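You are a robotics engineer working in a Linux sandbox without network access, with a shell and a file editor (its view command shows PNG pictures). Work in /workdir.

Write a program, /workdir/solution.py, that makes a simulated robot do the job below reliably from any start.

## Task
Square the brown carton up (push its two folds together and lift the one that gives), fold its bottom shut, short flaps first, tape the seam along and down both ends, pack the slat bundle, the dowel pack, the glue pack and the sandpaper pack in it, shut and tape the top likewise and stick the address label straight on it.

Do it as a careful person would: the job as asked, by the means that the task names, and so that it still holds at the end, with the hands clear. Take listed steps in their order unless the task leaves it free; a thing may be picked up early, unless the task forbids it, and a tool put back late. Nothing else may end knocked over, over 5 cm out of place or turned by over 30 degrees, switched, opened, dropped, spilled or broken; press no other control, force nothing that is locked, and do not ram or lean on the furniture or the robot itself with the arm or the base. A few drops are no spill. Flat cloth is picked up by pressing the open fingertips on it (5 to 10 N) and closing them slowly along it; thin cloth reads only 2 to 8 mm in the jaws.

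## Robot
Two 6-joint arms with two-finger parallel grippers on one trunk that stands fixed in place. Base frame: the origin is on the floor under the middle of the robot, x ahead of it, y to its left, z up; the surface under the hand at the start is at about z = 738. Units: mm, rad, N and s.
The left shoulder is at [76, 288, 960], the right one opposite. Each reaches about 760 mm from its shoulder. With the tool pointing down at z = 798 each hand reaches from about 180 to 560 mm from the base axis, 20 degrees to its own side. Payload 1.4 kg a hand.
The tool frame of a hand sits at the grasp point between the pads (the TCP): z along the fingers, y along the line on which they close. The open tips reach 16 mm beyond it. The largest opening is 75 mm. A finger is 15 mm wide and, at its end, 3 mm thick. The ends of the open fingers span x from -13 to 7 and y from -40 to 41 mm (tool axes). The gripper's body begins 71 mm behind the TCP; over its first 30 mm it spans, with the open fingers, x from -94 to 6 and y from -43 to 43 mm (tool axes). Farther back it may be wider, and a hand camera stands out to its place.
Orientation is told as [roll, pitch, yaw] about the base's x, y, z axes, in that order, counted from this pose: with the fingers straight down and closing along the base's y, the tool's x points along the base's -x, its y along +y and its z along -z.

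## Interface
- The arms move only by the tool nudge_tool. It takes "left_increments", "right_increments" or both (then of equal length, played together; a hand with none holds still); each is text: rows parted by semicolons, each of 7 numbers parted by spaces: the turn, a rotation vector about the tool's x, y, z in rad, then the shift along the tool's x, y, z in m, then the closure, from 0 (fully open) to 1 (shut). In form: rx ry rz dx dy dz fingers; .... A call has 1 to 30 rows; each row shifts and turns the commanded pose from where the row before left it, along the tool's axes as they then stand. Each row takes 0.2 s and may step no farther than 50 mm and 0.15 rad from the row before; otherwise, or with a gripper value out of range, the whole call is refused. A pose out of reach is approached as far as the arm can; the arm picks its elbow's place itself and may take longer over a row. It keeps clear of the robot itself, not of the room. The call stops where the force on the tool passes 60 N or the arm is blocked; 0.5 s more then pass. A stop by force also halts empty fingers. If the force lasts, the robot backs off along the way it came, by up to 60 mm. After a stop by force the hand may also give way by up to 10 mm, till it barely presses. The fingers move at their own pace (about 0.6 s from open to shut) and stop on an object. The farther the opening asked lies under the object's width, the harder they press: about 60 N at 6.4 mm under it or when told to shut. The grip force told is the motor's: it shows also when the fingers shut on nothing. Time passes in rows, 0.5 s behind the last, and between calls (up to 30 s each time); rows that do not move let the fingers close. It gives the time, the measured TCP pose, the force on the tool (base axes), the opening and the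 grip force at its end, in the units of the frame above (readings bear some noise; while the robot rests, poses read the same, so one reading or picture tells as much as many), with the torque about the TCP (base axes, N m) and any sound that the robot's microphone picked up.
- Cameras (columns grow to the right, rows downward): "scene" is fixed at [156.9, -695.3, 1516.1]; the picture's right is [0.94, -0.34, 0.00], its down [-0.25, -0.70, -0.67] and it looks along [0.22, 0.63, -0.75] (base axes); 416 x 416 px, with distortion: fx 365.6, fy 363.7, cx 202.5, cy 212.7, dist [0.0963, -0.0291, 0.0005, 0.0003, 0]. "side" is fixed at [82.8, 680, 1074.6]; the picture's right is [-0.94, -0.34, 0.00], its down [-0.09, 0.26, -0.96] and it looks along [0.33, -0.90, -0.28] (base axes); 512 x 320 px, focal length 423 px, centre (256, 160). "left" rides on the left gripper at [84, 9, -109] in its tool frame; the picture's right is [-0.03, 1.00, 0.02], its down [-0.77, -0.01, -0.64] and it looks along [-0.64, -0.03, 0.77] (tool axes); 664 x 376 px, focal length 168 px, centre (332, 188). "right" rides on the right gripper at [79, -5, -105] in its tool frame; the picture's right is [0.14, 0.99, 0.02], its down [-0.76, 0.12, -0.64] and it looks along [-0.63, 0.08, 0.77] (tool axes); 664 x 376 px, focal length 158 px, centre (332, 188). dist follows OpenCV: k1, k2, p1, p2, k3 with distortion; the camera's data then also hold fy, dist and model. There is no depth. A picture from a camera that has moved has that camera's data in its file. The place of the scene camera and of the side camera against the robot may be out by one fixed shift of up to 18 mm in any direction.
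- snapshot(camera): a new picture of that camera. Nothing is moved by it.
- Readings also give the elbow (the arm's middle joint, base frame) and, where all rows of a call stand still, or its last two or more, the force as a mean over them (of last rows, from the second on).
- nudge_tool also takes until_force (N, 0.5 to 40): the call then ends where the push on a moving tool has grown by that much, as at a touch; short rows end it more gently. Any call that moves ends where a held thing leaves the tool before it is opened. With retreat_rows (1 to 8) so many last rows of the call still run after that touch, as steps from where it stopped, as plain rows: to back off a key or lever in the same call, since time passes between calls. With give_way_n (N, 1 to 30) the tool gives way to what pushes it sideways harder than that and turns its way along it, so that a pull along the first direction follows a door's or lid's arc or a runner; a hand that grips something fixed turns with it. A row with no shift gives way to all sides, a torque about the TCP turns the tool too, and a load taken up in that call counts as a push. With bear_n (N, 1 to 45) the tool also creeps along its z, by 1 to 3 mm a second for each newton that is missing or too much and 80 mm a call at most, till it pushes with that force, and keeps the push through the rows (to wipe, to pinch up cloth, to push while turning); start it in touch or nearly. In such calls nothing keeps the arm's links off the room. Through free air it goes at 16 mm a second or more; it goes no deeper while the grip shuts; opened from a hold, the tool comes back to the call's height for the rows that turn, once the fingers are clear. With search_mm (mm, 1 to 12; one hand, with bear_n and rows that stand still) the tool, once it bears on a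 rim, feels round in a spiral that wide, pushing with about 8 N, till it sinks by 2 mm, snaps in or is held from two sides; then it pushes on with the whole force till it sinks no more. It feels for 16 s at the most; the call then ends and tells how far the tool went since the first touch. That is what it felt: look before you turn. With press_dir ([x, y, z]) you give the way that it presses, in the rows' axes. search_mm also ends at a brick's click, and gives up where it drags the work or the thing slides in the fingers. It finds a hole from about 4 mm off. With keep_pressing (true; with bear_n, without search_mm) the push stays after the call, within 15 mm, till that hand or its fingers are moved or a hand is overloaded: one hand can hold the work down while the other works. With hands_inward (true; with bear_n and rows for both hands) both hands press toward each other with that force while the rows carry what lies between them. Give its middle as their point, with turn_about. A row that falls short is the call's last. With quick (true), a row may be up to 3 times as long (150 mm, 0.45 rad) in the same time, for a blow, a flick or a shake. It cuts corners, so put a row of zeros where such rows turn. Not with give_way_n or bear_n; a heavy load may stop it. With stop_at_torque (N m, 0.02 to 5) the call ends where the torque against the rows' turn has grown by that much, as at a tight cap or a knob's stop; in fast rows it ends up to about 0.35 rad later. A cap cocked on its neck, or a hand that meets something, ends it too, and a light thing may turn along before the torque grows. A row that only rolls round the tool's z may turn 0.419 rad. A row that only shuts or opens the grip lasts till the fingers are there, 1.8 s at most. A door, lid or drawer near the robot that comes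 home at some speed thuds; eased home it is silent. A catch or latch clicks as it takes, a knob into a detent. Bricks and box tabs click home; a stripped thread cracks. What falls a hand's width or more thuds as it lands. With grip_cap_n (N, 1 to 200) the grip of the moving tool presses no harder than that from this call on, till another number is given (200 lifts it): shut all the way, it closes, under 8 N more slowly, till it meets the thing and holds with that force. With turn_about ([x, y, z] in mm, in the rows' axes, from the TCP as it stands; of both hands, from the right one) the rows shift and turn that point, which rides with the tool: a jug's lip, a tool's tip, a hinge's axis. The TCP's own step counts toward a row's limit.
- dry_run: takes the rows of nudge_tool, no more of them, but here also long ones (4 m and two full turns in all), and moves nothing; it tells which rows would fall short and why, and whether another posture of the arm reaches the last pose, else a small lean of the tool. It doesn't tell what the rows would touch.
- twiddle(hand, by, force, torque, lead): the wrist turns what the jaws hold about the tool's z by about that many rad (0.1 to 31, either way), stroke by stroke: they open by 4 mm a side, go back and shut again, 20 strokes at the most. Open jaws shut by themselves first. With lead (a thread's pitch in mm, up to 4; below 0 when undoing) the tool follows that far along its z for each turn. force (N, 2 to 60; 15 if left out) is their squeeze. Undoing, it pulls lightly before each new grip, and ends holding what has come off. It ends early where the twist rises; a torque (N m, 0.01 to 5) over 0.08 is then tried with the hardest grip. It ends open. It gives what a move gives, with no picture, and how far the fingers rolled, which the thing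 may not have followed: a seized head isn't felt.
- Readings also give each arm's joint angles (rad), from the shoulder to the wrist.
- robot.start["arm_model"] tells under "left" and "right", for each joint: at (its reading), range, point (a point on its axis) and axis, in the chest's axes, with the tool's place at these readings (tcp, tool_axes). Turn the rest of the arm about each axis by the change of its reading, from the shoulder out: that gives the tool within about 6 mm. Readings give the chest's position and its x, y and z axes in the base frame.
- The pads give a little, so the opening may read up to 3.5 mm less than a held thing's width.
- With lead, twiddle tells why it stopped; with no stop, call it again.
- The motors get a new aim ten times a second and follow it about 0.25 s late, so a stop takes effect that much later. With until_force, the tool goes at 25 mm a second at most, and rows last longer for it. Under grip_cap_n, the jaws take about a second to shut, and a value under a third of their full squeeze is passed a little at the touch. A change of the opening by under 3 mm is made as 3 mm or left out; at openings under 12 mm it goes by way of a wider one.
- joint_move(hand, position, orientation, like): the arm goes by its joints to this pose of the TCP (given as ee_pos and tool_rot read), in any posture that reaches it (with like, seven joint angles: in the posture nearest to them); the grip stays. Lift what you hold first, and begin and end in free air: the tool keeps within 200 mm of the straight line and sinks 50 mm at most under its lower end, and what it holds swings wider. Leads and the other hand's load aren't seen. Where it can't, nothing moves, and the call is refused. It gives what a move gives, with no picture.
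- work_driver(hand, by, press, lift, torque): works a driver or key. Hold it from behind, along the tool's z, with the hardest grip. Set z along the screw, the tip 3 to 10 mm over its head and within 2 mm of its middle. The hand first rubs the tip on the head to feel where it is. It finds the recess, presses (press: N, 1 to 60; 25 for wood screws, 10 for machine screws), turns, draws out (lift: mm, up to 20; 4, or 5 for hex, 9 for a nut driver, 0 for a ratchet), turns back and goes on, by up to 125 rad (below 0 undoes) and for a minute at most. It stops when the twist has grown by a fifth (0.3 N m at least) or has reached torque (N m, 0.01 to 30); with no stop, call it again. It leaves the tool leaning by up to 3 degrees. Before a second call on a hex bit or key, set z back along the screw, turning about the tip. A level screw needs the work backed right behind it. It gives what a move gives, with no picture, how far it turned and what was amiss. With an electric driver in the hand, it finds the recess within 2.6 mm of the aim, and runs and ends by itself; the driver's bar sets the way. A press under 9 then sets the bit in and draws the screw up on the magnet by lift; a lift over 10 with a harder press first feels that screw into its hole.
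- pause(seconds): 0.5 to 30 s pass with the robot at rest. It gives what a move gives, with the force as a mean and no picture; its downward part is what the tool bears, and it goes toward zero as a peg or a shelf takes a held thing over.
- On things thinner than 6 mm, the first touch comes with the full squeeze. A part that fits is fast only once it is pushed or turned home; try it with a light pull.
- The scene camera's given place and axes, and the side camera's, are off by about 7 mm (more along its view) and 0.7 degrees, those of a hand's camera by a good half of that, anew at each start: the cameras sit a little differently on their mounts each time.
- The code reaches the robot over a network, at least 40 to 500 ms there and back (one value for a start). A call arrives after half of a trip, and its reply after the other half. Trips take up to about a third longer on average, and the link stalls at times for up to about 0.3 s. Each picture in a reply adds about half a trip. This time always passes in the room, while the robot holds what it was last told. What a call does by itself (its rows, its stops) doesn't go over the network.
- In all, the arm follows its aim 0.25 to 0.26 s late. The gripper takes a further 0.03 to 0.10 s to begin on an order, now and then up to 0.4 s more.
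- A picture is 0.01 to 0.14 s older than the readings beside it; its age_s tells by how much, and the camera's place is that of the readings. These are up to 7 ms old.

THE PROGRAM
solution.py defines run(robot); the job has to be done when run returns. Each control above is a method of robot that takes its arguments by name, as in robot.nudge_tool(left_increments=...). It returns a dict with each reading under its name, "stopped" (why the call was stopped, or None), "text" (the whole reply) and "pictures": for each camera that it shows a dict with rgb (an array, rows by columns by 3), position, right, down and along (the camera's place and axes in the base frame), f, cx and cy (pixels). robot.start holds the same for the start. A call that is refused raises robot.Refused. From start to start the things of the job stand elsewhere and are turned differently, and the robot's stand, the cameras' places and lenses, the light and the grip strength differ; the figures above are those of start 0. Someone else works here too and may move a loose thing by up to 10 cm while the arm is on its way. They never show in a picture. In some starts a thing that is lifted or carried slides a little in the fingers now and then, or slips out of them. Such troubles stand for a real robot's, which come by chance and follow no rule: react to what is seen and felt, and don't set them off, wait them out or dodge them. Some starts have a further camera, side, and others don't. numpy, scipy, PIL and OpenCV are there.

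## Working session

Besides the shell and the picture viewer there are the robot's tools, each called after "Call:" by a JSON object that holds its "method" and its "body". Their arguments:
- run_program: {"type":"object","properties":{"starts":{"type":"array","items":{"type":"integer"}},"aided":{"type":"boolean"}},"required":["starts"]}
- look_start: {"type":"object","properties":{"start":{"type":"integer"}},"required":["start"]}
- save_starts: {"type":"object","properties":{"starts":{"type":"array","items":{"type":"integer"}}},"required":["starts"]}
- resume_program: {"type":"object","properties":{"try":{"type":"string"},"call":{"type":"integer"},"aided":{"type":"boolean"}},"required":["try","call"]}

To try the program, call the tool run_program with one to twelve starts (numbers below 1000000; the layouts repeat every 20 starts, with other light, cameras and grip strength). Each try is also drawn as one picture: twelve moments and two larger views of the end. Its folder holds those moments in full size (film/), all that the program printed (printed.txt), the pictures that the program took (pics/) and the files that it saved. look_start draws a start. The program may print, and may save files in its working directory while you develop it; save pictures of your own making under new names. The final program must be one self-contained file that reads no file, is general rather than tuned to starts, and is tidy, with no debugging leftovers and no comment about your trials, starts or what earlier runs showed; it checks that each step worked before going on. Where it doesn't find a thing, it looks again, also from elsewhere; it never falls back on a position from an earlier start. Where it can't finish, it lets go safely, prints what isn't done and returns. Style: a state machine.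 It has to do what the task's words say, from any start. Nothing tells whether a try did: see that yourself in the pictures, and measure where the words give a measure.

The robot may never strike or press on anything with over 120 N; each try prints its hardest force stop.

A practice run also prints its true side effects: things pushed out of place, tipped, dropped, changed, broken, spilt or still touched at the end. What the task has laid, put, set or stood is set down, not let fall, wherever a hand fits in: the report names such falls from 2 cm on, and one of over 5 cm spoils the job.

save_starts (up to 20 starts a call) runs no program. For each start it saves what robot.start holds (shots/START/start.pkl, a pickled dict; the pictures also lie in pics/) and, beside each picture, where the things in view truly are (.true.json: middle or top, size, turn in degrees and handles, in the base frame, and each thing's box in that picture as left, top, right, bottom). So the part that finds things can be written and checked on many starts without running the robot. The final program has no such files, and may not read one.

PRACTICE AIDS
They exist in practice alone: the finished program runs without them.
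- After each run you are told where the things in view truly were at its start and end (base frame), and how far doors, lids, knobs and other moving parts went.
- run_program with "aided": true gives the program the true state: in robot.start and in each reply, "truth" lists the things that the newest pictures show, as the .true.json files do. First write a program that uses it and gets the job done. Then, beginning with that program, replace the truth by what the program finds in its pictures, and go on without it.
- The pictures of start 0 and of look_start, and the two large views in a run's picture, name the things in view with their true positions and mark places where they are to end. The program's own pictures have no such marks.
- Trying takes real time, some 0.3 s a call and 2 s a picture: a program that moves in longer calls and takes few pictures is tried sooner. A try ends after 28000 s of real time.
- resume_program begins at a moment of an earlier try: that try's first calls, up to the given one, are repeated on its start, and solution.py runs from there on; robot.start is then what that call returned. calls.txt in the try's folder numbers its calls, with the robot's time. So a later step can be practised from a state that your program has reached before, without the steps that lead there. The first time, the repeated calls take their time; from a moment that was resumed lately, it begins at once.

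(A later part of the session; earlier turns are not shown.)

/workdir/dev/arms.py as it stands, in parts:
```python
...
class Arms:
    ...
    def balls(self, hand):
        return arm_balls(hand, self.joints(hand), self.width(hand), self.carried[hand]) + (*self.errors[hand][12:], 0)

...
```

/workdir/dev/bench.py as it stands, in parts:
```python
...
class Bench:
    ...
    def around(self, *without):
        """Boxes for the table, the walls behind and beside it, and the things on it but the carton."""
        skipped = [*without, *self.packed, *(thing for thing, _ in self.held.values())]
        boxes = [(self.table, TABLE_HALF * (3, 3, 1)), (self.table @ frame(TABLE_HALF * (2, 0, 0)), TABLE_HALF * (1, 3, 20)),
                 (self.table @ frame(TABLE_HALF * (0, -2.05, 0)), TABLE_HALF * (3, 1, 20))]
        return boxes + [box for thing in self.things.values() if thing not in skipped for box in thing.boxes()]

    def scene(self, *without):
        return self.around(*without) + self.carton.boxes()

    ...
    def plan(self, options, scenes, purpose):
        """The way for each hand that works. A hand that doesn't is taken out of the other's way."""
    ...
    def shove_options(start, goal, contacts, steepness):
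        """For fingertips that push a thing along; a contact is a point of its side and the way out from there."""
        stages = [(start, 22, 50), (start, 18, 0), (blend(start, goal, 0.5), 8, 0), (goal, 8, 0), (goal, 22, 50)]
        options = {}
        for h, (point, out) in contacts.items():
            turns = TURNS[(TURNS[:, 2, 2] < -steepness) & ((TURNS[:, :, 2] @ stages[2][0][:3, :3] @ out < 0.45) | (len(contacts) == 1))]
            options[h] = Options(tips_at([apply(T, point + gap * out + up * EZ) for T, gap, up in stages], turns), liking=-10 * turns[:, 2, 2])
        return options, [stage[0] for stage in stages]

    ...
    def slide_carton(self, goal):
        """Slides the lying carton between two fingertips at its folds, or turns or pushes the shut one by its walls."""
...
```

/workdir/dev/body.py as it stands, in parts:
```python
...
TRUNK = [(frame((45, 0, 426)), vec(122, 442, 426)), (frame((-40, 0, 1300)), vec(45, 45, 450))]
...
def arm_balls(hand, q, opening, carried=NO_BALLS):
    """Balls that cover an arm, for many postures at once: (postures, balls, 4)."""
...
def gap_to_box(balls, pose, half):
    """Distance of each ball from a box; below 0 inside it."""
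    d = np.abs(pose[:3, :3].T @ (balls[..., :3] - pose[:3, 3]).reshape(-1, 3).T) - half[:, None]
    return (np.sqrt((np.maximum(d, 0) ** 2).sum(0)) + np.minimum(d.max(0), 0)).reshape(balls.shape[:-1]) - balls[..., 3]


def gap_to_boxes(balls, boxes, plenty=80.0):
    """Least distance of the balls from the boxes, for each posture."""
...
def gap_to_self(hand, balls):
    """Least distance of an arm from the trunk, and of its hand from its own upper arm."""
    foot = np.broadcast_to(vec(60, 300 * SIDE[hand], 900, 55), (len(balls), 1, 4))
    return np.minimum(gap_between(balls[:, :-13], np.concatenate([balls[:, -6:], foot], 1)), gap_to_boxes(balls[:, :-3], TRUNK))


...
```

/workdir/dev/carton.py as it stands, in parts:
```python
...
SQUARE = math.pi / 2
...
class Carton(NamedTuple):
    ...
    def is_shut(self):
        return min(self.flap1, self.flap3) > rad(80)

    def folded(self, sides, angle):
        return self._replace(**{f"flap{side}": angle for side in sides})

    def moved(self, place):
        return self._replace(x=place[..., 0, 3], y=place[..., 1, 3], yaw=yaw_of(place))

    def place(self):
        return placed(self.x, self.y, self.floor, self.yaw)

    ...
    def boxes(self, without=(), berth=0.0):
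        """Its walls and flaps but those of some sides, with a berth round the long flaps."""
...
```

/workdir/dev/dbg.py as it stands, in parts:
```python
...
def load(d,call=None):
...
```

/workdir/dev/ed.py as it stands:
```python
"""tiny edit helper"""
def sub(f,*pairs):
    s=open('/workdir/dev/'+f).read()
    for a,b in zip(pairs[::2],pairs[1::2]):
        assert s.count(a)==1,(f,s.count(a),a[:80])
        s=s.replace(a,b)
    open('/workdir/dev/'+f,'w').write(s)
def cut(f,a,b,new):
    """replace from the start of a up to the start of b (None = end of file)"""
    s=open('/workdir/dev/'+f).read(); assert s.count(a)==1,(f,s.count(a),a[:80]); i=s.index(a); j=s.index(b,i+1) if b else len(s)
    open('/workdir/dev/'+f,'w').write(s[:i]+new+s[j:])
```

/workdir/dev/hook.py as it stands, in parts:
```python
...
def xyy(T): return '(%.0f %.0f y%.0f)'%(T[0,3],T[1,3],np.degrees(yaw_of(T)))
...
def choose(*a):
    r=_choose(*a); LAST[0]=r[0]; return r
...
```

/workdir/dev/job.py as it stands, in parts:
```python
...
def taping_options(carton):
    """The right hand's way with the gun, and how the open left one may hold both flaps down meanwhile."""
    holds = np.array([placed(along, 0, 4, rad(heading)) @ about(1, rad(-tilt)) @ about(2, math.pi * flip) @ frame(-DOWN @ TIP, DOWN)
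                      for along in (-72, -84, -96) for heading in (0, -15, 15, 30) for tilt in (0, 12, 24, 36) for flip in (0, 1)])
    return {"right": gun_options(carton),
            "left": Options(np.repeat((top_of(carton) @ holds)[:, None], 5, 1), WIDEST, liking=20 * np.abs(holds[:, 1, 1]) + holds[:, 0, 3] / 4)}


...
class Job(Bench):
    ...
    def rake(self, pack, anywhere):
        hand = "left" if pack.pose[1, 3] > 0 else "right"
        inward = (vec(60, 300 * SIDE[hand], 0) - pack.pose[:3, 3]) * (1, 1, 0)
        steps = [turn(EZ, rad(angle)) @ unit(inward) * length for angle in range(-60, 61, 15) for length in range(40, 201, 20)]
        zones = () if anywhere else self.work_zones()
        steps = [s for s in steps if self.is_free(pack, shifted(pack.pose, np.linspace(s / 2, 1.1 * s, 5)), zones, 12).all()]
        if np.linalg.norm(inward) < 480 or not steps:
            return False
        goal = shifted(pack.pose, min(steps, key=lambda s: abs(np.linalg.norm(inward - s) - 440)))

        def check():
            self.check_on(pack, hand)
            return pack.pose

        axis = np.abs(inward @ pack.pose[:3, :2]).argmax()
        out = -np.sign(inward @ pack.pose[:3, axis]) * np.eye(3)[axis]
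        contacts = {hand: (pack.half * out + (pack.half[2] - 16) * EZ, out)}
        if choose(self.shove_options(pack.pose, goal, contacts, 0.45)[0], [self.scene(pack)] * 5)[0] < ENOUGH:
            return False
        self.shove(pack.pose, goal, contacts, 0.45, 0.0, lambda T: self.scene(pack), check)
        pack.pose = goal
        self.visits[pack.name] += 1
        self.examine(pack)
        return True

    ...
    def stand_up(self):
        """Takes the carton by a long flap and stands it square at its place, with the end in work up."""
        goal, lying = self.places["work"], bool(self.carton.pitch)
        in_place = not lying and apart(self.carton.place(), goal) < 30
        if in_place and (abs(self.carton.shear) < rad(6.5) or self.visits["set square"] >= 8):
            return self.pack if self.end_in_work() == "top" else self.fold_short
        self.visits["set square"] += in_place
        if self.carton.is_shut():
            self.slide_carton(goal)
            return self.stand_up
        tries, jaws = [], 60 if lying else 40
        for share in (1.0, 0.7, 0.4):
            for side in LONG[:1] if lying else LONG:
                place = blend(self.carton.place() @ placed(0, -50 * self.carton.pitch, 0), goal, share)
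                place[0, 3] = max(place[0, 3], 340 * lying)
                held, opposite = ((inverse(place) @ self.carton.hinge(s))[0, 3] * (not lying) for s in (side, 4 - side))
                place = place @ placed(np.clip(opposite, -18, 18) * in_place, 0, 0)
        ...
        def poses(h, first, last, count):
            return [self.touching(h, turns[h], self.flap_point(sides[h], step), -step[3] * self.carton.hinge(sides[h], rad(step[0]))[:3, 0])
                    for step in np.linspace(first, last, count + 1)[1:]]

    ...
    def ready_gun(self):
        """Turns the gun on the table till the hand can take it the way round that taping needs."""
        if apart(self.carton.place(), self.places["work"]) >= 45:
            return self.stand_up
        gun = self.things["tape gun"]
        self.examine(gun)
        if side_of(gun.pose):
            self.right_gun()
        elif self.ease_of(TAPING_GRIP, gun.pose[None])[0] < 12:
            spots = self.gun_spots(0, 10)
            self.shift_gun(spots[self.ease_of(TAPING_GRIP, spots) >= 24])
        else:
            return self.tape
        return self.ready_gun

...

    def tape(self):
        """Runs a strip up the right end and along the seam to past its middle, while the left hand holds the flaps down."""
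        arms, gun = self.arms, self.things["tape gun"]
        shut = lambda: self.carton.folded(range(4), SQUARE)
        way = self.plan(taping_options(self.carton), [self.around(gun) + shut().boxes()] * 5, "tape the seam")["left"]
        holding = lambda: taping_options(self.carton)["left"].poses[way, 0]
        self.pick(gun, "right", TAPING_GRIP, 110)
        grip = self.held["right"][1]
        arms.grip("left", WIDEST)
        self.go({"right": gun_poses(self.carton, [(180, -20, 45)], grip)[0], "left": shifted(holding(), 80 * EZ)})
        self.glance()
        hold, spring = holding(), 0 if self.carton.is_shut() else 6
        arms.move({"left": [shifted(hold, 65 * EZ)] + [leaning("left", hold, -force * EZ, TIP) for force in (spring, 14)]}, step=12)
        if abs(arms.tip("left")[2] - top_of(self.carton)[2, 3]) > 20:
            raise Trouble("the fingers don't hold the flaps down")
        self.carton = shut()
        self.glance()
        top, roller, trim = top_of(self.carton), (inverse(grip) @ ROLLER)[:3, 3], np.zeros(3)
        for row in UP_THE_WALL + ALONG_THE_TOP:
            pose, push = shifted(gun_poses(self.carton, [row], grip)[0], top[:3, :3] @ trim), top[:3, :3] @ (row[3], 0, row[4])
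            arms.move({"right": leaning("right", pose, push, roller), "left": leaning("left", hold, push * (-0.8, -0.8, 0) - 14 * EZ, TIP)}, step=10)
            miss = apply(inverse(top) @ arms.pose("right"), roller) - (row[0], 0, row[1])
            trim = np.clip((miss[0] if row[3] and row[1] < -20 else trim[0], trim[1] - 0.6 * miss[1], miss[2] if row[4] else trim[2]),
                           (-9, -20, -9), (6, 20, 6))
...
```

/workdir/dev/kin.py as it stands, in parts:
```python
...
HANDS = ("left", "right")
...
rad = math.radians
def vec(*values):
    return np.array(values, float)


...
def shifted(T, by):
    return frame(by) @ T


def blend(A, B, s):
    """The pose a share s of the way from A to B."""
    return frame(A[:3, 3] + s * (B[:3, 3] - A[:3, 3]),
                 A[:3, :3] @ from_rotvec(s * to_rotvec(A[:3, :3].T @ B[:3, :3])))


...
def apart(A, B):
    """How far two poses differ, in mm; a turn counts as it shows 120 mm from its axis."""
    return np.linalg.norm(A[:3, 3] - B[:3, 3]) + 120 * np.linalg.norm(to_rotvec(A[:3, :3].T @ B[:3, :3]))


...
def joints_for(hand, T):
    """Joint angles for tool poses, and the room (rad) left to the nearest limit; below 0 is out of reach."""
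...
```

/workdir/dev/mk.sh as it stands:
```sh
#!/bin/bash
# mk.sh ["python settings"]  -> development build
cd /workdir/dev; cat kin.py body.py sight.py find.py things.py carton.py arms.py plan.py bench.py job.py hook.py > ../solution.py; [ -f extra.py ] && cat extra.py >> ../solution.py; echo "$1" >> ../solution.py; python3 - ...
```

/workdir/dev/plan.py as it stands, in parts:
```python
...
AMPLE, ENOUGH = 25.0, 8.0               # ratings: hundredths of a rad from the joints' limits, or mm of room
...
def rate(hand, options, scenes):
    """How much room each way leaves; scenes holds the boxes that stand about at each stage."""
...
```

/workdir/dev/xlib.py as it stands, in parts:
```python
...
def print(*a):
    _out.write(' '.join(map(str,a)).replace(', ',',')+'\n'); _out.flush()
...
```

```bash
cd /workdir/dev; cat arms.py; for s in 169 154; do grep -n -i "body\|Trouble\|TROUBLE" /workdir/runs/089_start$s/out.txt | head -12; done
```

```text
# ---------------------------------------------------------------- moving the arms
TIP = vec(-3, 0, 16)                    # the end of the shut fingers, in tool axes
CAMERA = frame((82, 0, -107), aim((-0.64, 0, 0.77), EY))
WIDEST = 75.0


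class Trouble(Exception):
    """A step didn't work."""


class Moved(Trouble):
    """A thing has moved or slipped since the step was planned."""


class Arms:
    """Both arms. Poses are true ones: the errors of the motors' readings are taken out here."""

    def __init__(self, robot):
        self.robot, self.reading = robot, robot.start
        self.errors = {h: 0 * ERROR_SPREAD for h in HANDS}
        self.opening = {h: WIDEST for h in HANDS}
        self.carried = {h: NO_BALLS for h in HANDS}
        self.weight = {h: (0.0, TIP) for h in HANDS}
        self.command = {h: self.read_pose(h) for h in HANDS}
        self.aimed = {h: self.pose(h) for h in HANDS}
        self.rests = {h: math.inf for h in HANDS}

    def read_pose(self, hand):
        return frame(self.reading[hand + "_ee_pos"], Rotation.from_euler("xyz", self.reading[hand + "_tool_rot"]).as_matrix() @ DOWN)

    def read_joints(self, hand):
        return np.delete(self.reading[hand + "_joint angles"], 2)

    def joints(self, hand):
        q = self.read_joints(hand)
        strain = np.clip(q - joints_for(hand, self.command[hand])[0], -0.5, 0.5)
        return q + sag(q) + self.errors[hand][:6] + JOINT_FLEX * JOINT_STIFFNESS * strain

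    def pose(self, hand):
        return shifted(tool_pose(hand, self.joints(hand)), self.errors[hand][12:])

    def tip(self, hand):
        return apply(self.pose(hand), TIP)

    def width(self, hand):
        return self.reading[hand + "_gripper_width"]

    def force(self, hand):
        return vec(*self.reading[hand + "_force"])

    def balls(self, hand):
        return arm_balls(hand, self.joints(hand), self.width(hand), self.carried[hand]) + (*self.errors[hand][12:], 0)

    def motor_pose(self, hand, T):
        """What the motors are told so that the loaded arm comes to a true pose."""
        q = joints_for(hand, shifted(T, -self.errors[hand][12:]))[0]
        weight, centre = self.weight[hand]
        if weight:
            q = q + jacobian(hand, q, centre)[2] * weight * (1 / JOINT_STIFFNESS + JOINT_FLEX)
        return tool_pose(hand, within_limits(hand, q - sag(q) - self.errors[hand][:6]))

    def move(self, paths, step=30.0, rows=1):
        """Moves the hands together through their poses, by at most step mm in a row."""
        paths = {h: np.reshape(path, (-1, 4, 4)) for h, path in paths.items()}
        tracks = {h: [self.command[h]] for h in paths}
        for i in range(max(map(len, paths.values()))):
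            legs = {h: (tracks[h][-1], self.motor_pose(h, path[min(i, len(path) - 1)])) for h, path in paths.items()}
            changes = [inverse(A) @ B for A, B in legs.values()]
            n = math.ceil(max([rows] + [np.linalg.norm(D[:3, 3]) / step for D in changes]
                              + [np.linalg.norm(to_rotvec(D[:3, :3])) / 0.13 for D in changes]))
            for h, (A, B) in legs.items():
                tracks[h] += [blend(A, B, (k + 1) / n) for k in range(n)]
        self.aimed.update({h: path[-1] for h, path in paths.items()})
        for first in range(0, len(tracks[h]) - 1, 30):
            self.play({h: track[first:first + 31] for h, track in tracks.items()})

    def play(self, tracks, **settings):
        rows = {}
        for h, track in tracks.items():
            changes = [inverse(A) @ B for A, B in zip(track, track[1:])]
            rows[h + "_increments"] = ";".join(" ".join(f"{v:.7f}" for v in (
                *to_rotvec(D[:3, :3]), *D[:3, 3] / 1000, 1 - self.opening[h] / WIDEST)) for D in changes)
        try:
            self.reading = self.robot.nudge_tool(**rows, **settings)
        except self.robot.Refused as refusal:
            raise Trouble(f"the move is refused: {refusal}") from refusal
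        moving = any(track[0] is not track[-1] for track in tracks.values())
        stopped, short_row = self.reading["stopped"], moving and re.search(r"out of reach.*?(\d+)", self.reading["text"])
        for h, track in tracks.items():
            self.command[h] = track[:int(short_row[1]) + 1][-1] if short_row else self.read_pose(h) if stopped else track[-1]
        if stopped or short_row:
            for h in tracks:
                self.aimed[h], self.rests[h] = self.pose(h), 1
            raise (Moved if "left the tool" in str(stopped) else Trouble)(f"the move ended early: {stopped or 'out of reach'}")

    def settle(self, hand):
        """Moves the hand on by as much as the joints' friction has kept it from its aim."""
        self.move({hand: shifted(self.aimed[hand], np.clip(apply(self.aimed[hand], TIP) - self.tip(hand), -9, 9))}, rows=2)

    def grip(self, hand, opening, force=200):
        if opening != self.opening[hand]:
            self.opening[hand] = opening
            self.play({hand: [self.command[hand]] * 3}, grip_cap_n=force)

    def wait(self, seconds):
        self.reading = self.robot.pause(seconds=seconds)

    def route(self, hand, goal, boxes, alone=False):
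        """Poses that lead to a goal, clear of the boxes and of the other arm; None if there is no way."""
        other = self.balls(OTHER[hand])

        def gap(q):
            balls = arm_balls(hand, q, self.width(hand), self.carried[hand])
            return np.min([gap_to_self(hand, balls), gap_between(balls, other) + (1000 if alone else -10), gap_to_boxes(balls, boxes)], 0)

        ends = joints_for(hand, self.aimed[hand])[0], joints_for(hand, goal)[0]
        path = find_path(*ends, gap, 35.0) or find_path(*ends, gap, 20.0)
        if path is None:
            return None
        way = np.r_[0, np.cumsum(np.abs(np.diff(path, axis=0) * (1.4, 1.4, 1.2, 1, 1, 1)).max(1) + 1e-9)]
        shares = np.linspace(0, way[-1], int(way[-1] / 0.085) + 2)[1:]
        return [tool_pose(hand, q) for q in np.column_stack([np.interp(shares, way, angles) for angles in np.transpose(path)])]

    def travel(self, hand, goal, boxes):
        """Goes through free air. After a move that ended early the command is in doubt, and the next places of rest tell it."""
        path = self.route(hand, goal, boxes)
        if not path:
            raise Trouble(f"the {hand} arm finds no free way")
        self.move({hand: path}, step=45)
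        if self.rests[hand] < 15 and not self.weight[hand][0] and np.linalg.norm(self.force(hand)) < 4:
            self.rests[hand] += 0.7
            self.command[hand] = blend(self.command[hand], self.read_pose(hand), 1 / self.rests[hand])
            self.move({hand: goal})
        if np.linalg.norm(self.tip(hand) - apply(goal, TIP)) > 30:
            raise Trouble(f"the {hand} arm met something on its way")

    def look(self, hand):
        picture = self.robot.snapshot(camera=hand)["pictures"][hand]
        view = View(hand, picture, self.read_pose(hand), {h: self.joints(h) - self.errors[h][:6] for h in HANDS},
                    {h: self.width(h) for h in HANDS})
        return view.place(self.errors, self.carried)
28:   >> 104 left hand out of reach, approached as far as the arm can: row 6 (row 6: the arm would meet the robot's body; short by 5.0 mm and 0.0 rad)
29:TROUBLE 104 clear_space the move ended early: out of reach 23 <genexpr>>shift_pack>carry_aside>put_down>move>play>play
32:   >> 106 left hand out of reach, approached as far as the arm can: row 1 (row 1: the arm would meet the robot's body; short by 5.0 mm and 0.017 rad)
33:TROUBLE 106 recover the move ended early: out of reach 23 let_go>back_off>move>play>play
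41:   >> 136 left hand out of reach, approached as far as the arm can: row 2 (row 2: the arm would meet the robot's body; short by 5.0 mm and 0.0 rad)
42:TROUBLE 136 clear_space the move ended early: out of reach 15 <genexpr>>shift_pack>carry_aside>put_down>settle>move>play>play
50:   >> 164 left hand out of reach, approached as far as the arm can: row 9 (row 9: the arm would meet the robot's body; short by 5.0 mm and 0.0 rad)
51:TROUBLE 164 clear_space the move ended early: out of reach 15 <genexpr>>shift_pack>carry_aside>put_down>move>play>play
60:TROUBLE 190 clear_space the move ended early: stopped in row 5 (left hand): the held thing left the tool; the commanded pose is now the measured one 15 <genexpr>>shift_pack>carry_aside>pick>move>play>play
67:   >> 216 left hand out of reach, approached as far as the arm can: row 7 (row 7: the arm would meet the robot's body; short by 5.0 mm and 0.0 rad)
68:TROUBLE 216 clear_space the move ended early: out of reach 15 <genexpr>>shift_pack>carry_aside>put_down>move>play>play
71:   >> 218 left hand out of reach, approached as far as the arm can: row 1 (row 1: the arm would meet the robot's body; short by 8.0 mm and 0.017 rad)
29:TROUBLE 107 lay_out the fingers have come down on something 12 slide_carton>shove>feel_table
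36:TROUBLE 118 lay_out the carton has moved 34 slide_carton>shove>check>glance
42:   >> 132 right hand out of reach, approached as far as the arm can: row 3 (row 3: the arm would meet the robot's body; short by 5.0 mm and 0.0 rad)
43:TROUBLE 132 lay_out the move ended early: out of reach 34 slide_carton>shove>move>play>play
50:   >> 151 right hand out of reach, approached as far as the arm can: row 5 (row 5: the arm would meet the robot's body; short by 5.0 mm and 0.017 rad)
51:TROUBLE 151 lay_out the move ended early: out of reach 12 slide_carton>shove>move>play>play
58:TROUBLE 167 lay_out the carton has moved 34 slide_carton>shove>check>glance
64:   >> 187 right hand out of reach, approached as far as the arm can: row 4 (row 4: the arm would meet the robot's body; short by 9.0 mm and 0.035 rad)
65:TROUBLE 187 lay_out the move ended early: out of reach 34 slide_carton>shove>move>play>play
72:   >> 208 right hand out of reach, approached as far as the arm can: row 5 (row 5: the arm would meet the robot's body; short by 7.0 mm and 0.035 rad)
73:TROUBLE 208 lay_out the move ended early: out of reach 13 slide_carton>shove>move>play>play
80:   >> 228 right hand out of reach, approached as far as the arm can: row 6 (row 6: the arm would meet the robot's body; short by 7.0 mm and 0.035 rad)
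```

```bash
cd /workdir/dev; cat q8.py; cat q9.py; cat dbg.py; cat fake.py
```

```text
from dbg import *
import glob
for f in sorted(glob.glob('/workdir/runs/0[6789]*/out.txt'))+sorted(glob.glob('/workdir/runs/1*/out.txt')):
    t=open(f).read(); ms=list(re.finditer(r'>> (\d+) (\w+) hand out of reach[^(]*\(row \d+: ([^;]*); short by ([\d.]+) mm and ([\d.]+)[^\n]*\n([^\n]*)',t))
    if not ms: continue
    st=pickle.load(open(f[:-7]+'states.pkl','rb')); d=pickle.loads(st[max(st)]); mv=open(f[:-7]+'moves.txt').read()
    for m in ms:
        h=m[2]; p=re.findall(r'plan [^\n]*%s az(\S+) tilt(\d+) cam\[([^\]]*)\]'%h[0],t[:m.start()])[-1]; az,ti=rad(float(p[0])),rad(float(p[1])); cam=np.array(p[2].split(),float)
        z=vec(math.sin(ti)*math.cos(az),math.sin(ti)*math.sin(az),-math.cos(ti)); 
        k=re.search(r'^%s [^\n]*?%s \[([^\]]*)\][^|\n]*w(\d+)'%(m[1],h[0]),mv,re.M); tip=np.array(k[1].split(),float)+d['floor']*EZ
        x=unit(cam-z*(cam@z)); R=np.column_stack([x,np.cross(z,x),z]); T=frame(tip-R@TIP,R); q=joints_for(h,T)[0]
        out=[]
        for qq in (q,q-sag(q)-d['arms']['errors'][h][:6]):
            b=arm_balls(h,qq,float(k[2])); g=gap_to_box(b,*TRUNK[0])[0][:-3]; j=g.argmin(); out.append('plate %.0f b%d %s self %.0f'%(g[j],j,b[0,j,:3],gap_to_self(h,b)[0]))
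        print(f[14:26].strip('/'),m[1],h[0],m[3][-12:],m[4],'w'+k[2],out[0],'| read',out[1].split(' b')[0],m[6].split()[-1][-32:-15])
"""q9.py RUN:CALL:STATE : replays a state in the fake, prints the gap to the trunk of the commanded rows"""
from dbg import *
def play(s,tracks,**k):
    for h,tr in tracks.items():
        b=arm_balls(h,joints_for(h,np.array(tr))[0],s.opening[h]); g=gap_to_box(b,*TRUNK[0])[:,:-3]; i,j=np.unravel_index(g.argmin(),g.shape)
        if g.min()<32 and tr[0] is not tr[-1]: print('    ',h[0],sys._getframe(2).f_code.co_name,'gaps',np.round(g.min(1)[1:]).astype(int).tolist()[-14:],'b%d'%j,b[i,j,:3],'tip',apply(tr[-1],TIP)-job.floor*EZ)
    S._play(s,tracks,**k)
Arms.play=play
for a in sys.argv[1:]:
    r,c,st=a.split(':'); job=load(r,int(c)); print(a)
    try: getattr(job,st)()
    except Trouble as e: print(e)
"""load a saved state: job=load(dir,call=None) with a Fake robot"""
import os; os.environ['OMP_NUM_THREADS']=os.environ['OPENBLAS_NUM_THREADS']='1'
import sys; sys.path.insert(0,'/workdir'); sys.path.insert(0,'/workdir/dev'); os.makedirs('/tmp/dbg',exist_ok=True); os.chdir('/tmp/dbg')
import solution as S, fake
from solution import *
S.FAKE=True; S.LOG=print
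def load(d,call=None):
    lay=int(re.findall(r'\d+',str(d))[-1])%20
    d='/tmp/fake/%d'%d if isinstance(d,int) else '/workdir/runs/'+d
    st=pickle.load(open(d+'/states.pkl','rb')); d=pickle.loads(st[call or max(st)]); robot=fake.Fake(lay); r=Proxy(robot)
    r.start=d['arms']['reading']; job=Dev(r); a=job.arms; a.__dict__.update(d.pop('arms')); job.__dict__.update(d)
    job.things={n:Thing(n) for n in d['things']}
    for n,t in job.things.items(): t.__dict__.update(d['things'][n])
    job.packed=[job.things[n] for n in d['packed']]; job.carton=job.last_seen=Carton(*d['carton']); robot.T=dict(a.command); robot.start.update(a.reading); robot.job=job
    a.look=lambda h:type('V',(),dict(pose=a.pose(h)@CAMERA,hand=h))
    return job
"""kinematic stand-in: fake.py LAYOUT...  -> /tmp/fake/N/out.txt"""
import os; os.environ['OMP_NUM_THREADS']=os.environ['OPENBLAS_NUM_THREADS']='1'
import sys,pickle,importlib.util
sys.path.insert(0,'/workdir/dev')
from kin import *
from multiprocessing import Pool
class Fake:
    class Refused(Exception): pass
    def __init__(s,i):
        s.layout=i; s.start=pickle.load(open(f'/workdir/shots/{i%20}/start.pkl','rb')); s.start.pop('pictures')
        s.T={h:frame(s.start[h+'_ee_pos'],Rotation.from_euler('xyz',s.start[h+'_tool_rot']).as_matrix()@DOWN) for h in HANDS}
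    def rep(s,text=''):
        r=dict(s.start); r['text']=text
        for h in HANDS:
            q=joints_for(h,s.T[h])[0]; w,c=s.job.arms.weight[h]
            if w: q=q-jacobian(h,q-jacobian(h,q,c)[2]*w/JOINT_STIFFNESS,c)[2]*w/JOINT_STIFFNESS
            T=tool_pose(h,q); r[h+'_ee_pos']=list(T[:3,3]); r[h+'_tool_rot']=list(Rotation.from_matrix(T[:3,:3]@DOWN).as_euler('xyz')); r[h+'_joint angles']=list(np.insert(q,2,0))
        return r
    def nudge_tool(s,**k):
        text=''; f=sys._getframe(); L={}
        while f: L[f.f_code.co_name]=f.f_locals; f=f.f_back
        for h in HANDS:
            for row in (k.get(h+'_increments') or '').split(';'):
                if row:
                    v=np.array(row.split(),float); s.T[h]=s.T[h]@frame(v[3:6]*1000,from_rotvec(v[:3])); q,m=joints_for(h,s.T[h])
                    assert np.linalg.norm(v[3:6])<.05 and np.linalg.norm(v[:3])<.15 and 0<=v[6]<=1
                    if m<.025: text='!! limit %s %s'%(h,np.round(q,2).tolist())
                    if 'grip' in L: s.start[h+'_gripper_width']=max(75*(1-v[6]),s.job.width_of(L['pick']['thing']) if 'pick' in L else 2.6 if 'pinch' in L else 0)
        r=s.rep(text)
        if 'raise_to' in L: r['right_force']=[0,-9,0]; r.update({k:v for k,v in s.last.items() if k.startswith('left')})
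        s.last=r; return r
    def pause(s,seconds): return s.rep()
def one(i):
    d='/tmp/fake/%d'%i; os.makedirs(d,exist_ok=True); os.chdir(d); cv2.setNumThreads(1)
    sp=importlib.util.spec_from_file_location('sol','/workdir/solution.py'); m=importlib.util.module_from_spec(sp); sp.loader.exec_module(m); m.TROUBLES=1
    lean=m.leaning; m.print=lambda *a:None
    def leaning(h,T,*a,**k):
        q,mg=joints_for(h,lean(h,T,*a,**k))
        if mg<.02 and sys._getframe(2).f_code.co_name!='raise_to': m.LOG('!! limit',h,np.round(q,2).tolist())
        return T
    m.leaning=leaning
    m.run(Fake(i)); t=open('out.txt').read(); L=t.split('\n')
    print(i,[l for l in L if l.startswith('==')][-1],'lim',t.count('!!'),[l.strip()[-110:] for l in L[-7:] if l.strip(' ~^')] if 'CRASH' in t else L[-2][:170],flush=True)
if __name__=='__main__': Pool(2,maxtasksperchild=1).map(one,[int(a) for a in sys.argv[1:]] or range(20),1)
```

```bash
cd /workdir/dev; sed -n 680,973p job.py
```

```text
        self.strips += 1
        return {2: self.tip_over, 4: self.return_gun}.get(self.strips, self.turn_round)

    def turn_round(self):
        """Turns the shut carton, stroke by stroke, till its other end is on the right."""
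        goal = self.places["work"] @ about(2, math.pi)
        if apart(self.carton.place(), goal) < 35:
            self.carton = self.last_seen = self.carton.moved(self.carton.place() @ about(2, math.pi))
            return self.ready_gun
        left = wrap(yaw_of(goal) - self.carton.yaw)
        self.slide_carton(goal @ about(2, left / math.ceil(abs(left) / rad(100) + 1e-6) - left))
        return self.turn_round

    def return_gun(self):
        gun = self.things["tape gun"]
        self.examine(gun)
        if apart(gun.pose, gun.home) < 35:
            return self.take_label
        if side_of(gun.pose):
            self.right_gun()
        else:
            self.shift_gun(shifted(gun.home @ about(2, np.radians((0, -6, 6))), vec((0, 0, 0), (-12, 0, 0))[:, None]).reshape(-1, 4, 4))
        return self.return_gun

    # ------------------------------------------------------------ turning over and packing
    def tip_over(self):
        """Lifts the carton by its ends, off its middle, between the pads of the lower fingers, so that it swings onto its side."""
        arms, place, facing = self.arms, self.carton.place(), self.places["facing"]
        if self.carton.other_flaps:
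            return self.stand_up
        if apart(place, facing) > 35 + 30 * int(self.setbacks["tip_over"]):
            self.slide_carton(facing)
            return self.tip_over
        point = lambda h, out, ahead, up: apply(place, (-SIDE[h] * (124 + out), ahead, up))
        lying = lambda: Carton(0, 0, self.floor, 0, SQUARE, other_flaps=SQUARE).moved(place @ placed(0, -12, 0))
        inward, options = {h: SIDE[h] * place[:3, 0] for h in HANDS}, {}
        for h in HANDS:
            (askew, across, _), upright = (inward[h] @ TURNS).T, TURNS[:, 2, 1]
            fitting = (np.abs(askew) < 0.4) & (np.abs(upright) > 0.68) & (np.sign(upright) * across > 0.62) & (TURNS[:, 2, 2] < 0)
            turns = TURNS[fitting]
            options[h] = Options(tips_at([point(h, *step) for step in TIPPING], turns, lower_pad(turns)), WIDEST, touching=3,
                                 liking=-30 * np.abs(np.abs(askew[fitting]) - 0.12))
        scenes = [self.scene()] * 2 + [self.around()] * 3 + [self.around() + lying().boxes()] * 2
        turns = {h: options[h].poses[way, 0, :3, :3] for h, way in self.plan(options, scenes, "turn the carton over").items()}
        LOG("   pads", *[100 * inward[h] @ turns[h] for h in HANDS])
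        poses = lambda steps, force=0.0: {h: [self.touching(h, turns[h], point(h, *step), force * inward[h], lower_pad(turns[h])) for step in steps]
                                          for h in HANDS}
        span = lambda: -sum(apply(arms.pose(h), lower_pad(turns[h])) @ inward[h] for h in HANDS)
        for hand in HANDS:
            arms.grip(hand, WIDEST)
        self.go({h: path[0] for h, path in poses(TIPPING[:1]).items()})
        self.glance()
        place = self.carton.place()
        arms.move(poses(TIPPING[:2]), step=10)
        arms.move(poses(TIPPING[1:2], 7.5), step=8)
        length, self.carton = span(), lying()
        arms.move(poses(TIPPING[2:3], 7.5), step=4)
        PEEK(self, "scene")
        arms.move(poses(TIPPING[2:3], 5), step=4, rows=3)
        PEEK(self, "scene"); LOG("   span", length, span())
        if span() < length - 10:
            raise Trouble("the carton has slipped out")
        arms.move(poses(TIPPING[3:6], 7.5), step=5)
        arms.move(poses(TIPPING[5:]), step=8)
        self.inspect()
        return self.tip_over

    def slot_for(self, pack):
        """Two rows of two layers, the flat packs below."""
        layer, row = divmod(PACKS.index(pack.name), 2)
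        below = 2 * self.things[PACKS[row]].half[2] * layer
        return self.carton.place() @ placed(0, (-32, 31)[row], 9 + below + pack.half[2])

    def pack(self):
        waiting = [self.things[name] for name in PACKS if self.things[name] not in self.packed]
        if not waiting:
            return self.fold_short
        pack = waiting[0]
        grips, liking = pack_grips(pack)
        play = min(106 - pack.half[0], 22)
        ends = np.array([placed(along, 0, abs(tilt) / 3) @ about(0, rad(tilt)) @ about(2, end)
                         for along in (0, -play, play) for tilt in range(-12, 13, 4) for end in (0, math.pi)])
        liking = liking - 25 * np.abs(ends[:, 1:2, 2])
        rise = 2 * TOP + FLAP + 20 + pack.half[0] / 4 + pack.half[2] - (self.slot_for(pack)[2, 3] - self.floor)
        options, scenes = self.carry_options(pack, grips, liking, self.slot_for(pack) @ ends, rise), [self.scene(pack)] * 4
        hand = self.handiest(options, scenes)
        if rate(hand, options[hand], scenes).max() < ENOUGH and self.shift_pack(pack):
            return self.pack
        end, grip = divmod(self.plan({hand: options[hand]}, scenes, f"pack the {pack.name}")[hand], len(grips))
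        self.pick(pack, hand, grips[grip], 55)
        over = lambda: above(hand, self.slot_for(pack) @ ends[end] @ self.held[hand][1], rise)
        self.go({hand: over()})
        self.glance()
        self.arms.move({hand: over()})
        self.put_down(hand, self.slot_for(pack) @ ends[end], rise)
        self.packed.append(pack)
        if len(waiting) == 1:
            self.inspect()
        return self.pack

    # ------------------------------------------------------------ labelling
    def plan_laying(self, carton, grips, ease=math.inf):
        """How well the label can be laid on the carton and pressed down, with the best of these grips and the best spot for that."""
        scene, plans = self.around() + carton.boxes(), []
        for spot in LABEL_SPOTS:
            over, last = top_of(carton) @ spot @ LAYING[[0, -1], None] @ grips
            scores = np.minimum(ease, rate("right", Options(np.stack([over, last, drawn_out(last)], 1), 14), [scene] * 3))
            scores += (scores >= ENOUGH) * 9 * (1 - np.abs(grips[:, 1, 2]))
            pinning = choose(pinning_options(top_of(carton) @ spot, last[scores.argmax()]), [scene] * 5)[0]
            plans.append((scores.max() + 3 * min(pinning - 22, 0), grips[scores.argmax()], spot))
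        return max(plans, key=lambda plan: plan[0])

    def see_label(self, views, near):
        """The pose of the label where it lies on the carton, or None."""
        guesses = [near @ placed(x, y, 2, rad(yaw)) for x in (0, -22, 22) for y in (0, -16, 16) for yaw in (0, -12, 12)]
        rows = [BENT_LABEL.settle((*T[:3, 3], yaw_of(T), 0, 0, 0.2), (12, 12, 3, 0.2, 0.1, 0.05, 0.3), views, (4.5, 3, 2, 1.4, 1)) for T in guesses]
        total, seen = BENT_LABEL.evidence(rows, views, 3.0)
        fit, (x, y, _, yaw, *_) = max(zip(total / (seen + 30), rows), key=lambda found: found[0])
        LOG("   label", xyy(inverse(near) @ placed(x, y, 0, yaw)), "q%.2f" % fit, TRUE_LABEL(self, near, views))
        return placed(x, y, top_of(self.carton)[2, 3], yaw) if fit > 0.28 else None

    def take_label(self):
        """Turns the carton so that the label can be laid on it, and takes the label off its feeder by the free end."""
        arms, label = self.arms, self.things["label"]
        self.examine(label)
        taking = lambda grips: np.stack([drawn_out(label.pose @ LABEL[0] @ grips), label.pose @ LABEL[0] @ grips], -3)
        scenes = [self.scene(label) + [Solid(label.pose @ FEEDER[0], FEEDER[1])]] * 2
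        ease = rate("right", Options(taking(LABEL_GRIPS), 14), scenes)
        turned = [self.carton] + [self.carton.moved(self.places["work"] @ about(2, rad(angle))) for angle in (0, -30, -55, -80, -100)]
        plans = [(*self.plan_laying(carton, LABEL_GRIPS, ease), carton) for carton in turned]
        _, grip, _, carton = max(plans, key=lambda plan: plan[0] + 4 * (plan is plans[0]))
        LOG("   label", np.array([plan[0] for plan in plans]), "fingers", 100 * grip[:3, 2])
        if carton is not self.carton:
            self.slide_carton(carton.place())
            return self.take_label
        self.plan({"right": Options(taking(grip[None]), 14)}, scenes, "take the label")
        arms.grip("right", 30)
        self.go({"right": taking(grip)[0]})
        arms.move({"right": taking(grip)}, step=10)
        arms.grip("right", 0)
        PEEK(self, "right")
        arms.move({"right": shifted(taking(grip)[1], vec(10, 125)[:, None] * EZ)}, step=8)
        self.label_grip = grip
        return self.lay_label

    def lay_label(self):
        """Drags the hanging label flat onto a long flap, and sets it straight while it is still in the fingers."""
        arms, grip, before = self.arms, self.label_grip, self.carton
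        arms.grip("right", 0)
        arms.carried["right"] = np.c_[apply(inverse(grip), HANGING_LABEL), np.full(len(HANGING_LABEL), 12)]
        self.label_spot = self.plan_laying(self.carton, grip[None])[2]
        spot = lambda: top_of(self.carton) @ self.label_spot
        self.go({"right": spot() @ LAYING[0] @ grip})
        self.inspect()
        if apart(before.place(), self.carton.place()) > NEAR:
            return self.lay_label
        arms.move({"right": spot() @ LAYING @ grip}, step=6)
        arms.carried["right"] = NO_BALLS
        for _ in range(4):
            views = self.views_of(spot()[:3, 3], ["left"], (200, 300), [arms.look("right")])
            self.see_carton(views)
            laid = self.see_label(views, spot())
            if laid is None:
                self.back_off("right")
                return self.take_label
            miss = inverse(spot()) @ laid
            if abs(yaw_of(miss)) < rad(1.5) and np.all(np.abs(miss[:2, 3]) < (14, 6)):
                break
            arms.move({"right": [blend(laid, spot(), s) @ inverse(laid) @ arms.aimed["right"] for s in (0.5, 1)]}, step=4, rows=2)
        return self.pin_label

    def pin_label(self):
        """The left fingertips pin the label while the right hand lets go of it."""
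        arms, spot, holding = self.arms, top_of(self.carton) @ self.label_spot, self.arms.aimed["right"]
        turn_left = TURNS[self.plan(pinning_options(spot, holding), [self.scene()] * 5, "pin the label")["left"]]
        dab = lambda along, up, force=0: self.touching("left", turn_left, apply(spot, (along, 0, up)), -force * EZ)
        arms.grip("left", 0)
        arms.travel("left", dab(50, 70), self.scene())
        arms.move({"left": [dab(25, 30), dab(25, 0), dab(25, 0, 6)]}, step=10)
        PEEK(self, "right")
        arms.grip("right", 12)
        arms.move({"right": drawn_out(holding)}, step=5)
        PEEK(self, "right")
        arms.move({"left": [dab(25, 0), dab(25, 30), dab(50, 70)]}, step=10)
        self.back_off("right")
        return self.press_label

    def press_label(self):
        """Presses the label down all over with the fingertips."""
        spot = top_of(self.carton) @ self.label_spot
        steps = [(x, y, up, force) for x, y in DABS for up, force in ((15, 0), (0, 0), (0, 6), (0, 6), (0, 0), (15, 0))] + [(0, 0, 70, 0)]
        options = Options(tips_at(apply(spot, [(0, 0, 70), (42, 22, 0), (42, -22, 0), (-42, 22, 0), (-42, -22, 0)]), TURNS), liking=-10 * TURNS[:, 2, 2])
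        turn_left = TURNS[self.plan({"left": options}, [self.scene()] * 5, "press the label down")["left"]]
        dabs = [self.touching("left", turn_left, apply(spot, step[:3]), -step[3] * EZ) for step in steps]
        self.arms.grip("left", 0)
        self.go({"left": dabs[-1]})
        self.arms.move({"left": dabs}, step=10, rows=2)
        return self.check_label

    def check_label(self):
        """A label that isn't on the carton may have stuck to the finger, and is laid again."""
        views = self.views_of(top_of(self.carton)[:3, 3], HANDS)
        self.see_carton(views, 30, 8)
        laid = self.see_label(views, top_of(self.carton) @ self.label_spot)
        if laid is None:
            return self.lay_label if self.visits["check_label"] < 3 else self.give_up
        self.label_stuck = True
        if abs(wrap(yaw_of(laid) - self.carton.yaw, math.pi)) > rad(5):
            print("Not done: the label isn't straight.")
        return self.withdraw

    # ------------------------------------------------------------ when a step hasn't worked, and at the end
    def let_go(self):
        """Puts down what the hands hold and draws them back."""
        arms = self.arms
        for hand in HANDS:
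            if hand in self.held and not self.holds(hand):
                thing, grip = self.held[hand]
                fallen = arms.pose(hand) @ inverse(grip)
                thing.pose = placed(*fallen[:2, 3], thing.pose[2, 3], yaw_of(fallen))
                self.lost.append(thing)
                self.forget_load(hand)
            if hand not in self.held and arms.opening[hand] < 25 and arms.width(hand) > 1:
                arms.move({hand: arms.pose(hand)}, step=15)
                arms.grip(hand, min(arms.width(hand) + 25, WIDEST))
        for hand in HANDS:
            self.back_off(hand)
        for hand, (thing, grip) in list(self.held.items()):
            self.go({hand: shifted(thing.pose @ grip, 60 * EZ)})
            self.put_down(hand, thing.pose)

    def has_fallen_in(self, pack):
        """A pack that was lost over the carton is in it, unless it is seen beside it."""
        over_carton = lambda margin: covered(pack.pose[:3, 3], [self.footprint(self.carton, margin)])
        return over_carton(25) and (not self.see_thing(pack, self.views_of(pack.pose[:3, 3], HANDS * 2), 250) or over_carton(0))

    def recover(self):
        """Lets go, looks how things stand now, and takes up the step that was broken off."""
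        if not self.carton:
            return self.interrupted
        self.let_go()
        self.inspect()
        while self.lost:
            thing = self.lost[-1]
            if self.interrupted == self.pack and self.has_fallen_in(thing):
                self.packed.append(thing)
            else:
                self.examine(thing)
            self.lost.pop()
        if self.interrupted == self.pin_label:
            return self.press_label if self.arms.opening["right"] else self.lay_label
        return {self.tape: self.ready_gun, self.fold_short: self.stand_up, self.fold_long: self.stand_up}.get(self.interrupted, self.interrupted)

    def give_up(self):
        steps = (("squaring the carton", bool(self.carton) and abs(self.carton.shear) < rad(25)),
                 ("shutting and taping its bottom", self.strips >= 2), ("packing it", len(self.packed) == len(PACKS)),
                 ("shutting and taping its top", self.strips >= 4), ("sticking the label on", self.label_stuck))
        print("Not done:", ", ".join(name for name, done in steps if not done) or "the last check")
        if self.carton:
            with contextlib.suppress(Trouble):
                self.let_go()
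            with contextlib.suppress(Trouble):
                self.withdraw()

    def withdraw(self):
        self.go({hand: tool_pose(hand, HOME) for hand in HANDS})

    def advance(self, state):
        """Runs a state and gives the next one; None at the end."""
        name = state.__name__
        self.visits[name] += 1
        if self.visits[name] > MOST_VISITS.get(name, 20) or self.setbacks[name] >= MOST_SETBACKS:
            return self.give_up
        try:
            following = state()
        except (Trouble, ValueError, IndexError) as trouble:
            print(f"{name.replace('_', ' ')}: {trouble}")
            TROUBLE(self, name, trouble)
            self.setbacks[name] += 0.3 if isinstance(trouble, Moved) else 1
            if state != self.recover:
                self.interrupted = state
                self.mishaps += [] if isinstance(trouble, Moved) else [dict(self.arms.aimed)]
            return self.recover
        self.setbacks[name] = 0
        if state == self.interrupted:
            self.mishaps = []
        return following


def run(robot):
    job = Job(robot)
    state = job.survey
    while state:
        state = job.advance(state)
```

```bash
cd /workdir/dev; ./mk.sh "TROUBLES=30"; python3 q8.py 2>&1 | grep -i "body" | cut -c1-150 | tail -40
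```

```text
070_start73 708 l robot's body 4.0 w0 plate 7 b15 [146 123 881] self 7 | read plate 10 let_go>back_off
083_start149 116 l robot's body 4.0 w52 plate -33 b26 [144 -194 843] self -33 | read plate -31 y_aside>go>travel
083_start149 139 l robot's body 4.0 w52 plate -33 b26 [143 -193 843] self -33 | read plate -31 y_aside>go>travel
083_start149 184 l robot's body 9.0 w52 plate -33 b26 [145 -188 843] self -33 | read plate -31 y_aside>go>travel
083_start149 206 l robot's body 4.0 w52 plate -32 b26 [142 -192 844] self -32 | read plate -30 y_aside>go>travel
087_start149 104 l robot's body 4.0 w54 plate -49 b26 [142 -196 804] self -49 | read plate -57 ry_aside>put_down
089_start147 165 r robot's body 10.0 w60 plate 29 b15 [165 -7 903] self 29 | read plate 29 pinch
089_start154 132 r robot's body 5.0 w0 plate -2 b26 [47 -464 792] self -2 | read plate -11 lide_carton>shove
089_start154 151 r robot's body 5.0 w0 plate -6 b14 [164 -458 847] self -6 | read plate -10 lide_carton>shove
089_start154 187 r robot's body 9.0 w0 plate -3 b26 [39 -463 792] self -3 | read plate -12 lide_carton>shove
089_start154 208 r robot's body 7.0 w0 plate 6 b14 [158 -470 836] self 6 | read plate 2 lide_carton>shove
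089_start154 228 r robot's body 7.0 w0 plate 8 b14 [157 -472 836] self 8 | read plate 4 lide_carton>shove
089_start169 104 l robot's body 5.0 w54 plate -51 b26 [140 -194 810] self -51 | read plate -61 ry_aside>put_down
089_start169 106 l robot's body 5.0 w54 plate -51 b26 [140 -194 810] self -51 | read plate -61 let_go>back_off
089_start169 136 l robot's body 5.0 w54 plate -44 b26 [147 -203 808] self -44 | read plate -54 e>put_down>settle
089_start169 164 l robot's body 5.0 w54 plate -49 b26 [142 -197 806] self -49 | read plate -58 ry_aside>put_down
089_start169 216 l robot's body 5.0 w54 plate -49 b26 [142 -192 811] self -49 | read plate -59 ry_aside>put_down
089_start169 218 l robot's body 8.0 w54 plate -49 b26 [142 -192 810] self -49 | read plate -59 let_go>back_off
089_start169 247 l robot's body 5.0 w54 plate -48 b26 [143 -198 808] self -48 | read plate -58 ry_aside>put_down
089_start169 276 l robot's body 4.0 w54 plate -47 b26 [144 -201 805] self -47 | read plate -57 e>put_down>settle
```

```bash
cd /workdir/dev; cat > e1.py <<'E'
from ed import *
sub('body.py','''    """Least distance of an arm from the trunk, and of its hand from its own upper arm."""''','''    """Least distance of an arm from the berth that the robot gives its trunk, and of its hand from its own upper arm."""''',
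 'gap_to_boxes(balls[:, :-3], TRUNK))','gap_to_boxes(balls[:, :-3], TRUNK) - 13)')
sub('bench.py','(start, 18, 0), (blend(start, goal, 0.5), 8, 0), (goal, 8, 0), (goal, 22, 50)]','(start, 18, 0), *[(blend(start, goal, s), 8, 0) for s in (0.25, 0.5, 0.75, 1)], (goal, 22, 50)]',
 'stages[2][0][:3, :3] @ out','stages[3][0][:3, :3] @ out')
sub('job.py','contacts, 0.45)[0], [self.scene(pack)] * 5)','contacts, 0.45)[0], [self.scene(pack)] * 7)',
'''        if self.carton.is_shut():
            self.slide_carton(goal)''','''        if not lying and min(self.carton.flap1, self.carton.flap3) > rad(42):
            self.slide_carton(goal)''',
'''        """Turns the gun on the table till the hand can take it the way round that taping needs."""
        if apart(self.carton.place(), self.places["work"]) >= 45:
            return self.stand_up
''','''        """Sets the carton where it can be taped, and turns the gun on the table till the hand can take it the way round that taping needs."""
        off_its_place = apart(self.carton.place(), self.places["work"])
        if off_its_place >= 45:
            return self.stand_up
        if off_its_place > 10 and choose(taping_options(self.carton), self.taping_scenes())[0] < ENOUGH:
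            self.slide_carton(self.places["work"])
            return self.fold_long
''',
'''    def tape(self):''','''    def taping_scenes(self):
        return [self.around(self.things["tape gun"]) + self.carton.folded(range(4), SQUARE).boxes()] * 5

    def tape(self):''',
'''        shut = lambda: self.carton.folded(range(4), SQUARE)
        way = self.plan(taping_options(self.carton), [self.around(gun) + shut().boxes()] * 5, "tape the seam")["left"]''','''        way = self.plan(taping_options(self.carton), self.taping_scenes(), "tape the seam")["left"]''',
'self.carton = shut()','self.carton = self.carton.folded(range(4), SQUARE)')
E
python3 e1.py; grep -n "is_shut" -A3 carton.py; ./mk.sh "TROUBLES=30"; cat > t1.py <<'E'
from dbg import *
job=load('089_start165',797)
print(job.carton, xyy(job.places['work']), apart(job.carton.place(),job.places['work']))
for dx in (-30,-15,0,15,30):
    print([round(choose(taping_options(c:=job.carton.moved(shifted(job.places['work'],vec(dx,dy,0)))),[job.around(job.things['tape gun'])+c.folded(range(4),SQUARE).boxes()]*5)[0]) for dy in (-30,-15,0,15,30)])
print(job.ready_gun())
print(job.carton)
E
python3 t1.py
```

```text
27:    def is_shut(self):
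28-        return min(self.flap1, self.flap3) > rad(80)
29-
30-    def folded(self, sides, angle):
--
77:        flaps = 0.0 if self.is_shut() else 0.03 if self.shear > rad(30) else 0.14
78-        return vec(reach, reach, 1.5, reach / 200, 0, shear, *[flaps] * 4, 0)
79-
80-    def fit(self, views, reach, tries):
Carton(x=np.float64(361.26980845456535), y=np.float64(18.4269109072287), floor=np.float64(740.9065404294669), yaw=np.float64(-1.1721362267832354), pitch=np.float64(0.0), shear=np.float64(-0.01028308057294605), flap0=np.float64(1.5327794579091918), flap1=np.float64(0.9107961391827077), flap2=np.float64(1.52767289158605), flap3=np.float64(0.912851660718045), other_flaps=np.float64(1.5707963267948966)) (360 30 y-65) 16.163208436191727
[18, 18, 18, 18, 18]
[8, 14, 18, 18, 18]
[-19, 3, 18, 18, 18]
[-24, -1, 18, 18, 18]
[-27, -18, 14, 18, 18]
   0 plan push it along 29 l az0 tilt10 cam[-7 -7 -1] r az72 tilt10 cam[-7 7 1]
<bound method Job.fold_long of <solution.Dev object at 0x7fe2d8346ba0>>
Carton(x=array(357), y=array(29), floor=np.float64(740.9065404294669), yaw=np.float64(-1.1721362267832354), pitch=np.float64(0.0), shear=np.float64(-0.01028308057294605), flap0=np.float64(1.5327794579091918), flap1=np.float64(0.9107961391827077), flap2=np.float64(1.52767289158605), flap3=np.float64(0.912851660718045), other_flaps=np.float64(1.5707963267948966))
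```

```bash
cd /workdir/dev; cat > t1.py <<'E'
from dbg import *
job=load('089_start165',797)
print({n:xyy(t.pose) for n,t in job.things.items()})
for dx in (-15,0,15):
  for dy in (-30,-15,0):
    c=job.carton.moved(shifted(job.places['work'],vec(dx,dy,0))); o=taping_options(c); sc=[job.around(job.things['tape gun'])+c.folded(range(4),SQUARE).boxes()]*5
    q,m=joints_for('right',o['right'].poses[0]); b=arm_balls('right',q,22,o['right'].carried)
    print(dx,dy,[round(rate(h,o[h],sc).max()) for h in HANDS],np.round(m,2),np.round(gap_to_self('right',b)),[ (i,int(g)) for i,bx in enumerate(sc[0]) if (g:=gap_to_box(b,*bx).min())<12])
E
python3 t1.py
```

```text
{'tape gun': '(484 -434 y52)', 'label': '(513 -217 y6)', 'leaflet': '(637 111 y8)', 'sandpaper pack': '(375 7 y-71)', 'dowel pack': '(375 7 y109)', 'slat bundle': '(311 10 y-70)', 'glue pack': '(315 -13 y-71)'}
-15 -30 [37, 8] [0 0 1 1 1] [67 67 67 67 67] [(3, 0), (6, 4), (8, 8), (11, 4), (17, 4)]
-15 -15 [37, 14] [0 0 1 1 1] [67 67 67 67 67] [(3, 2), (6, 4), (8, 8), (11, 4), (17, 4)]
-15 0 [37, 18] [0 0 1 1 1] [67 67 67 67 67] [(6, 4), (8, 8), (11, 4), (17, 4)]
0 -30 [37, -19] [0 0 1 1 1] [67 67 67 67 67] [(3, -13), (6, 4), (8, 8), (11, 4), (17, 4)]
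0 -15 [37, 3] [0 0 1 1 1] [67 67 67 67 67] [(3, -2), (6, 4), (8, 8), (11, 4), (17, 4)]
0 0 [37, 18] [0 0 1 1 1] [67 67 67 67 67] [(6, 4), (8, 8), (11, 4), (17, 4)]
15 -30 [37, -24] [0 1 1 1 1] [67 67 67 67 67] [(3, -15), (6, 4), (8, 8), (11, 4), (17, 4)]
15 -15 [37, -1] [0 1 1 1 1] [67 67 67 67 67] [(3, -4), (6, 4), (8, 8), (11, 4), (17, 4)]
15 0 [37, 18] [0 1 1 1 1] [67 67 67 67 67] [(3, 4), (6, 4), (8, 8), (11, 4), (17, 4)]
```

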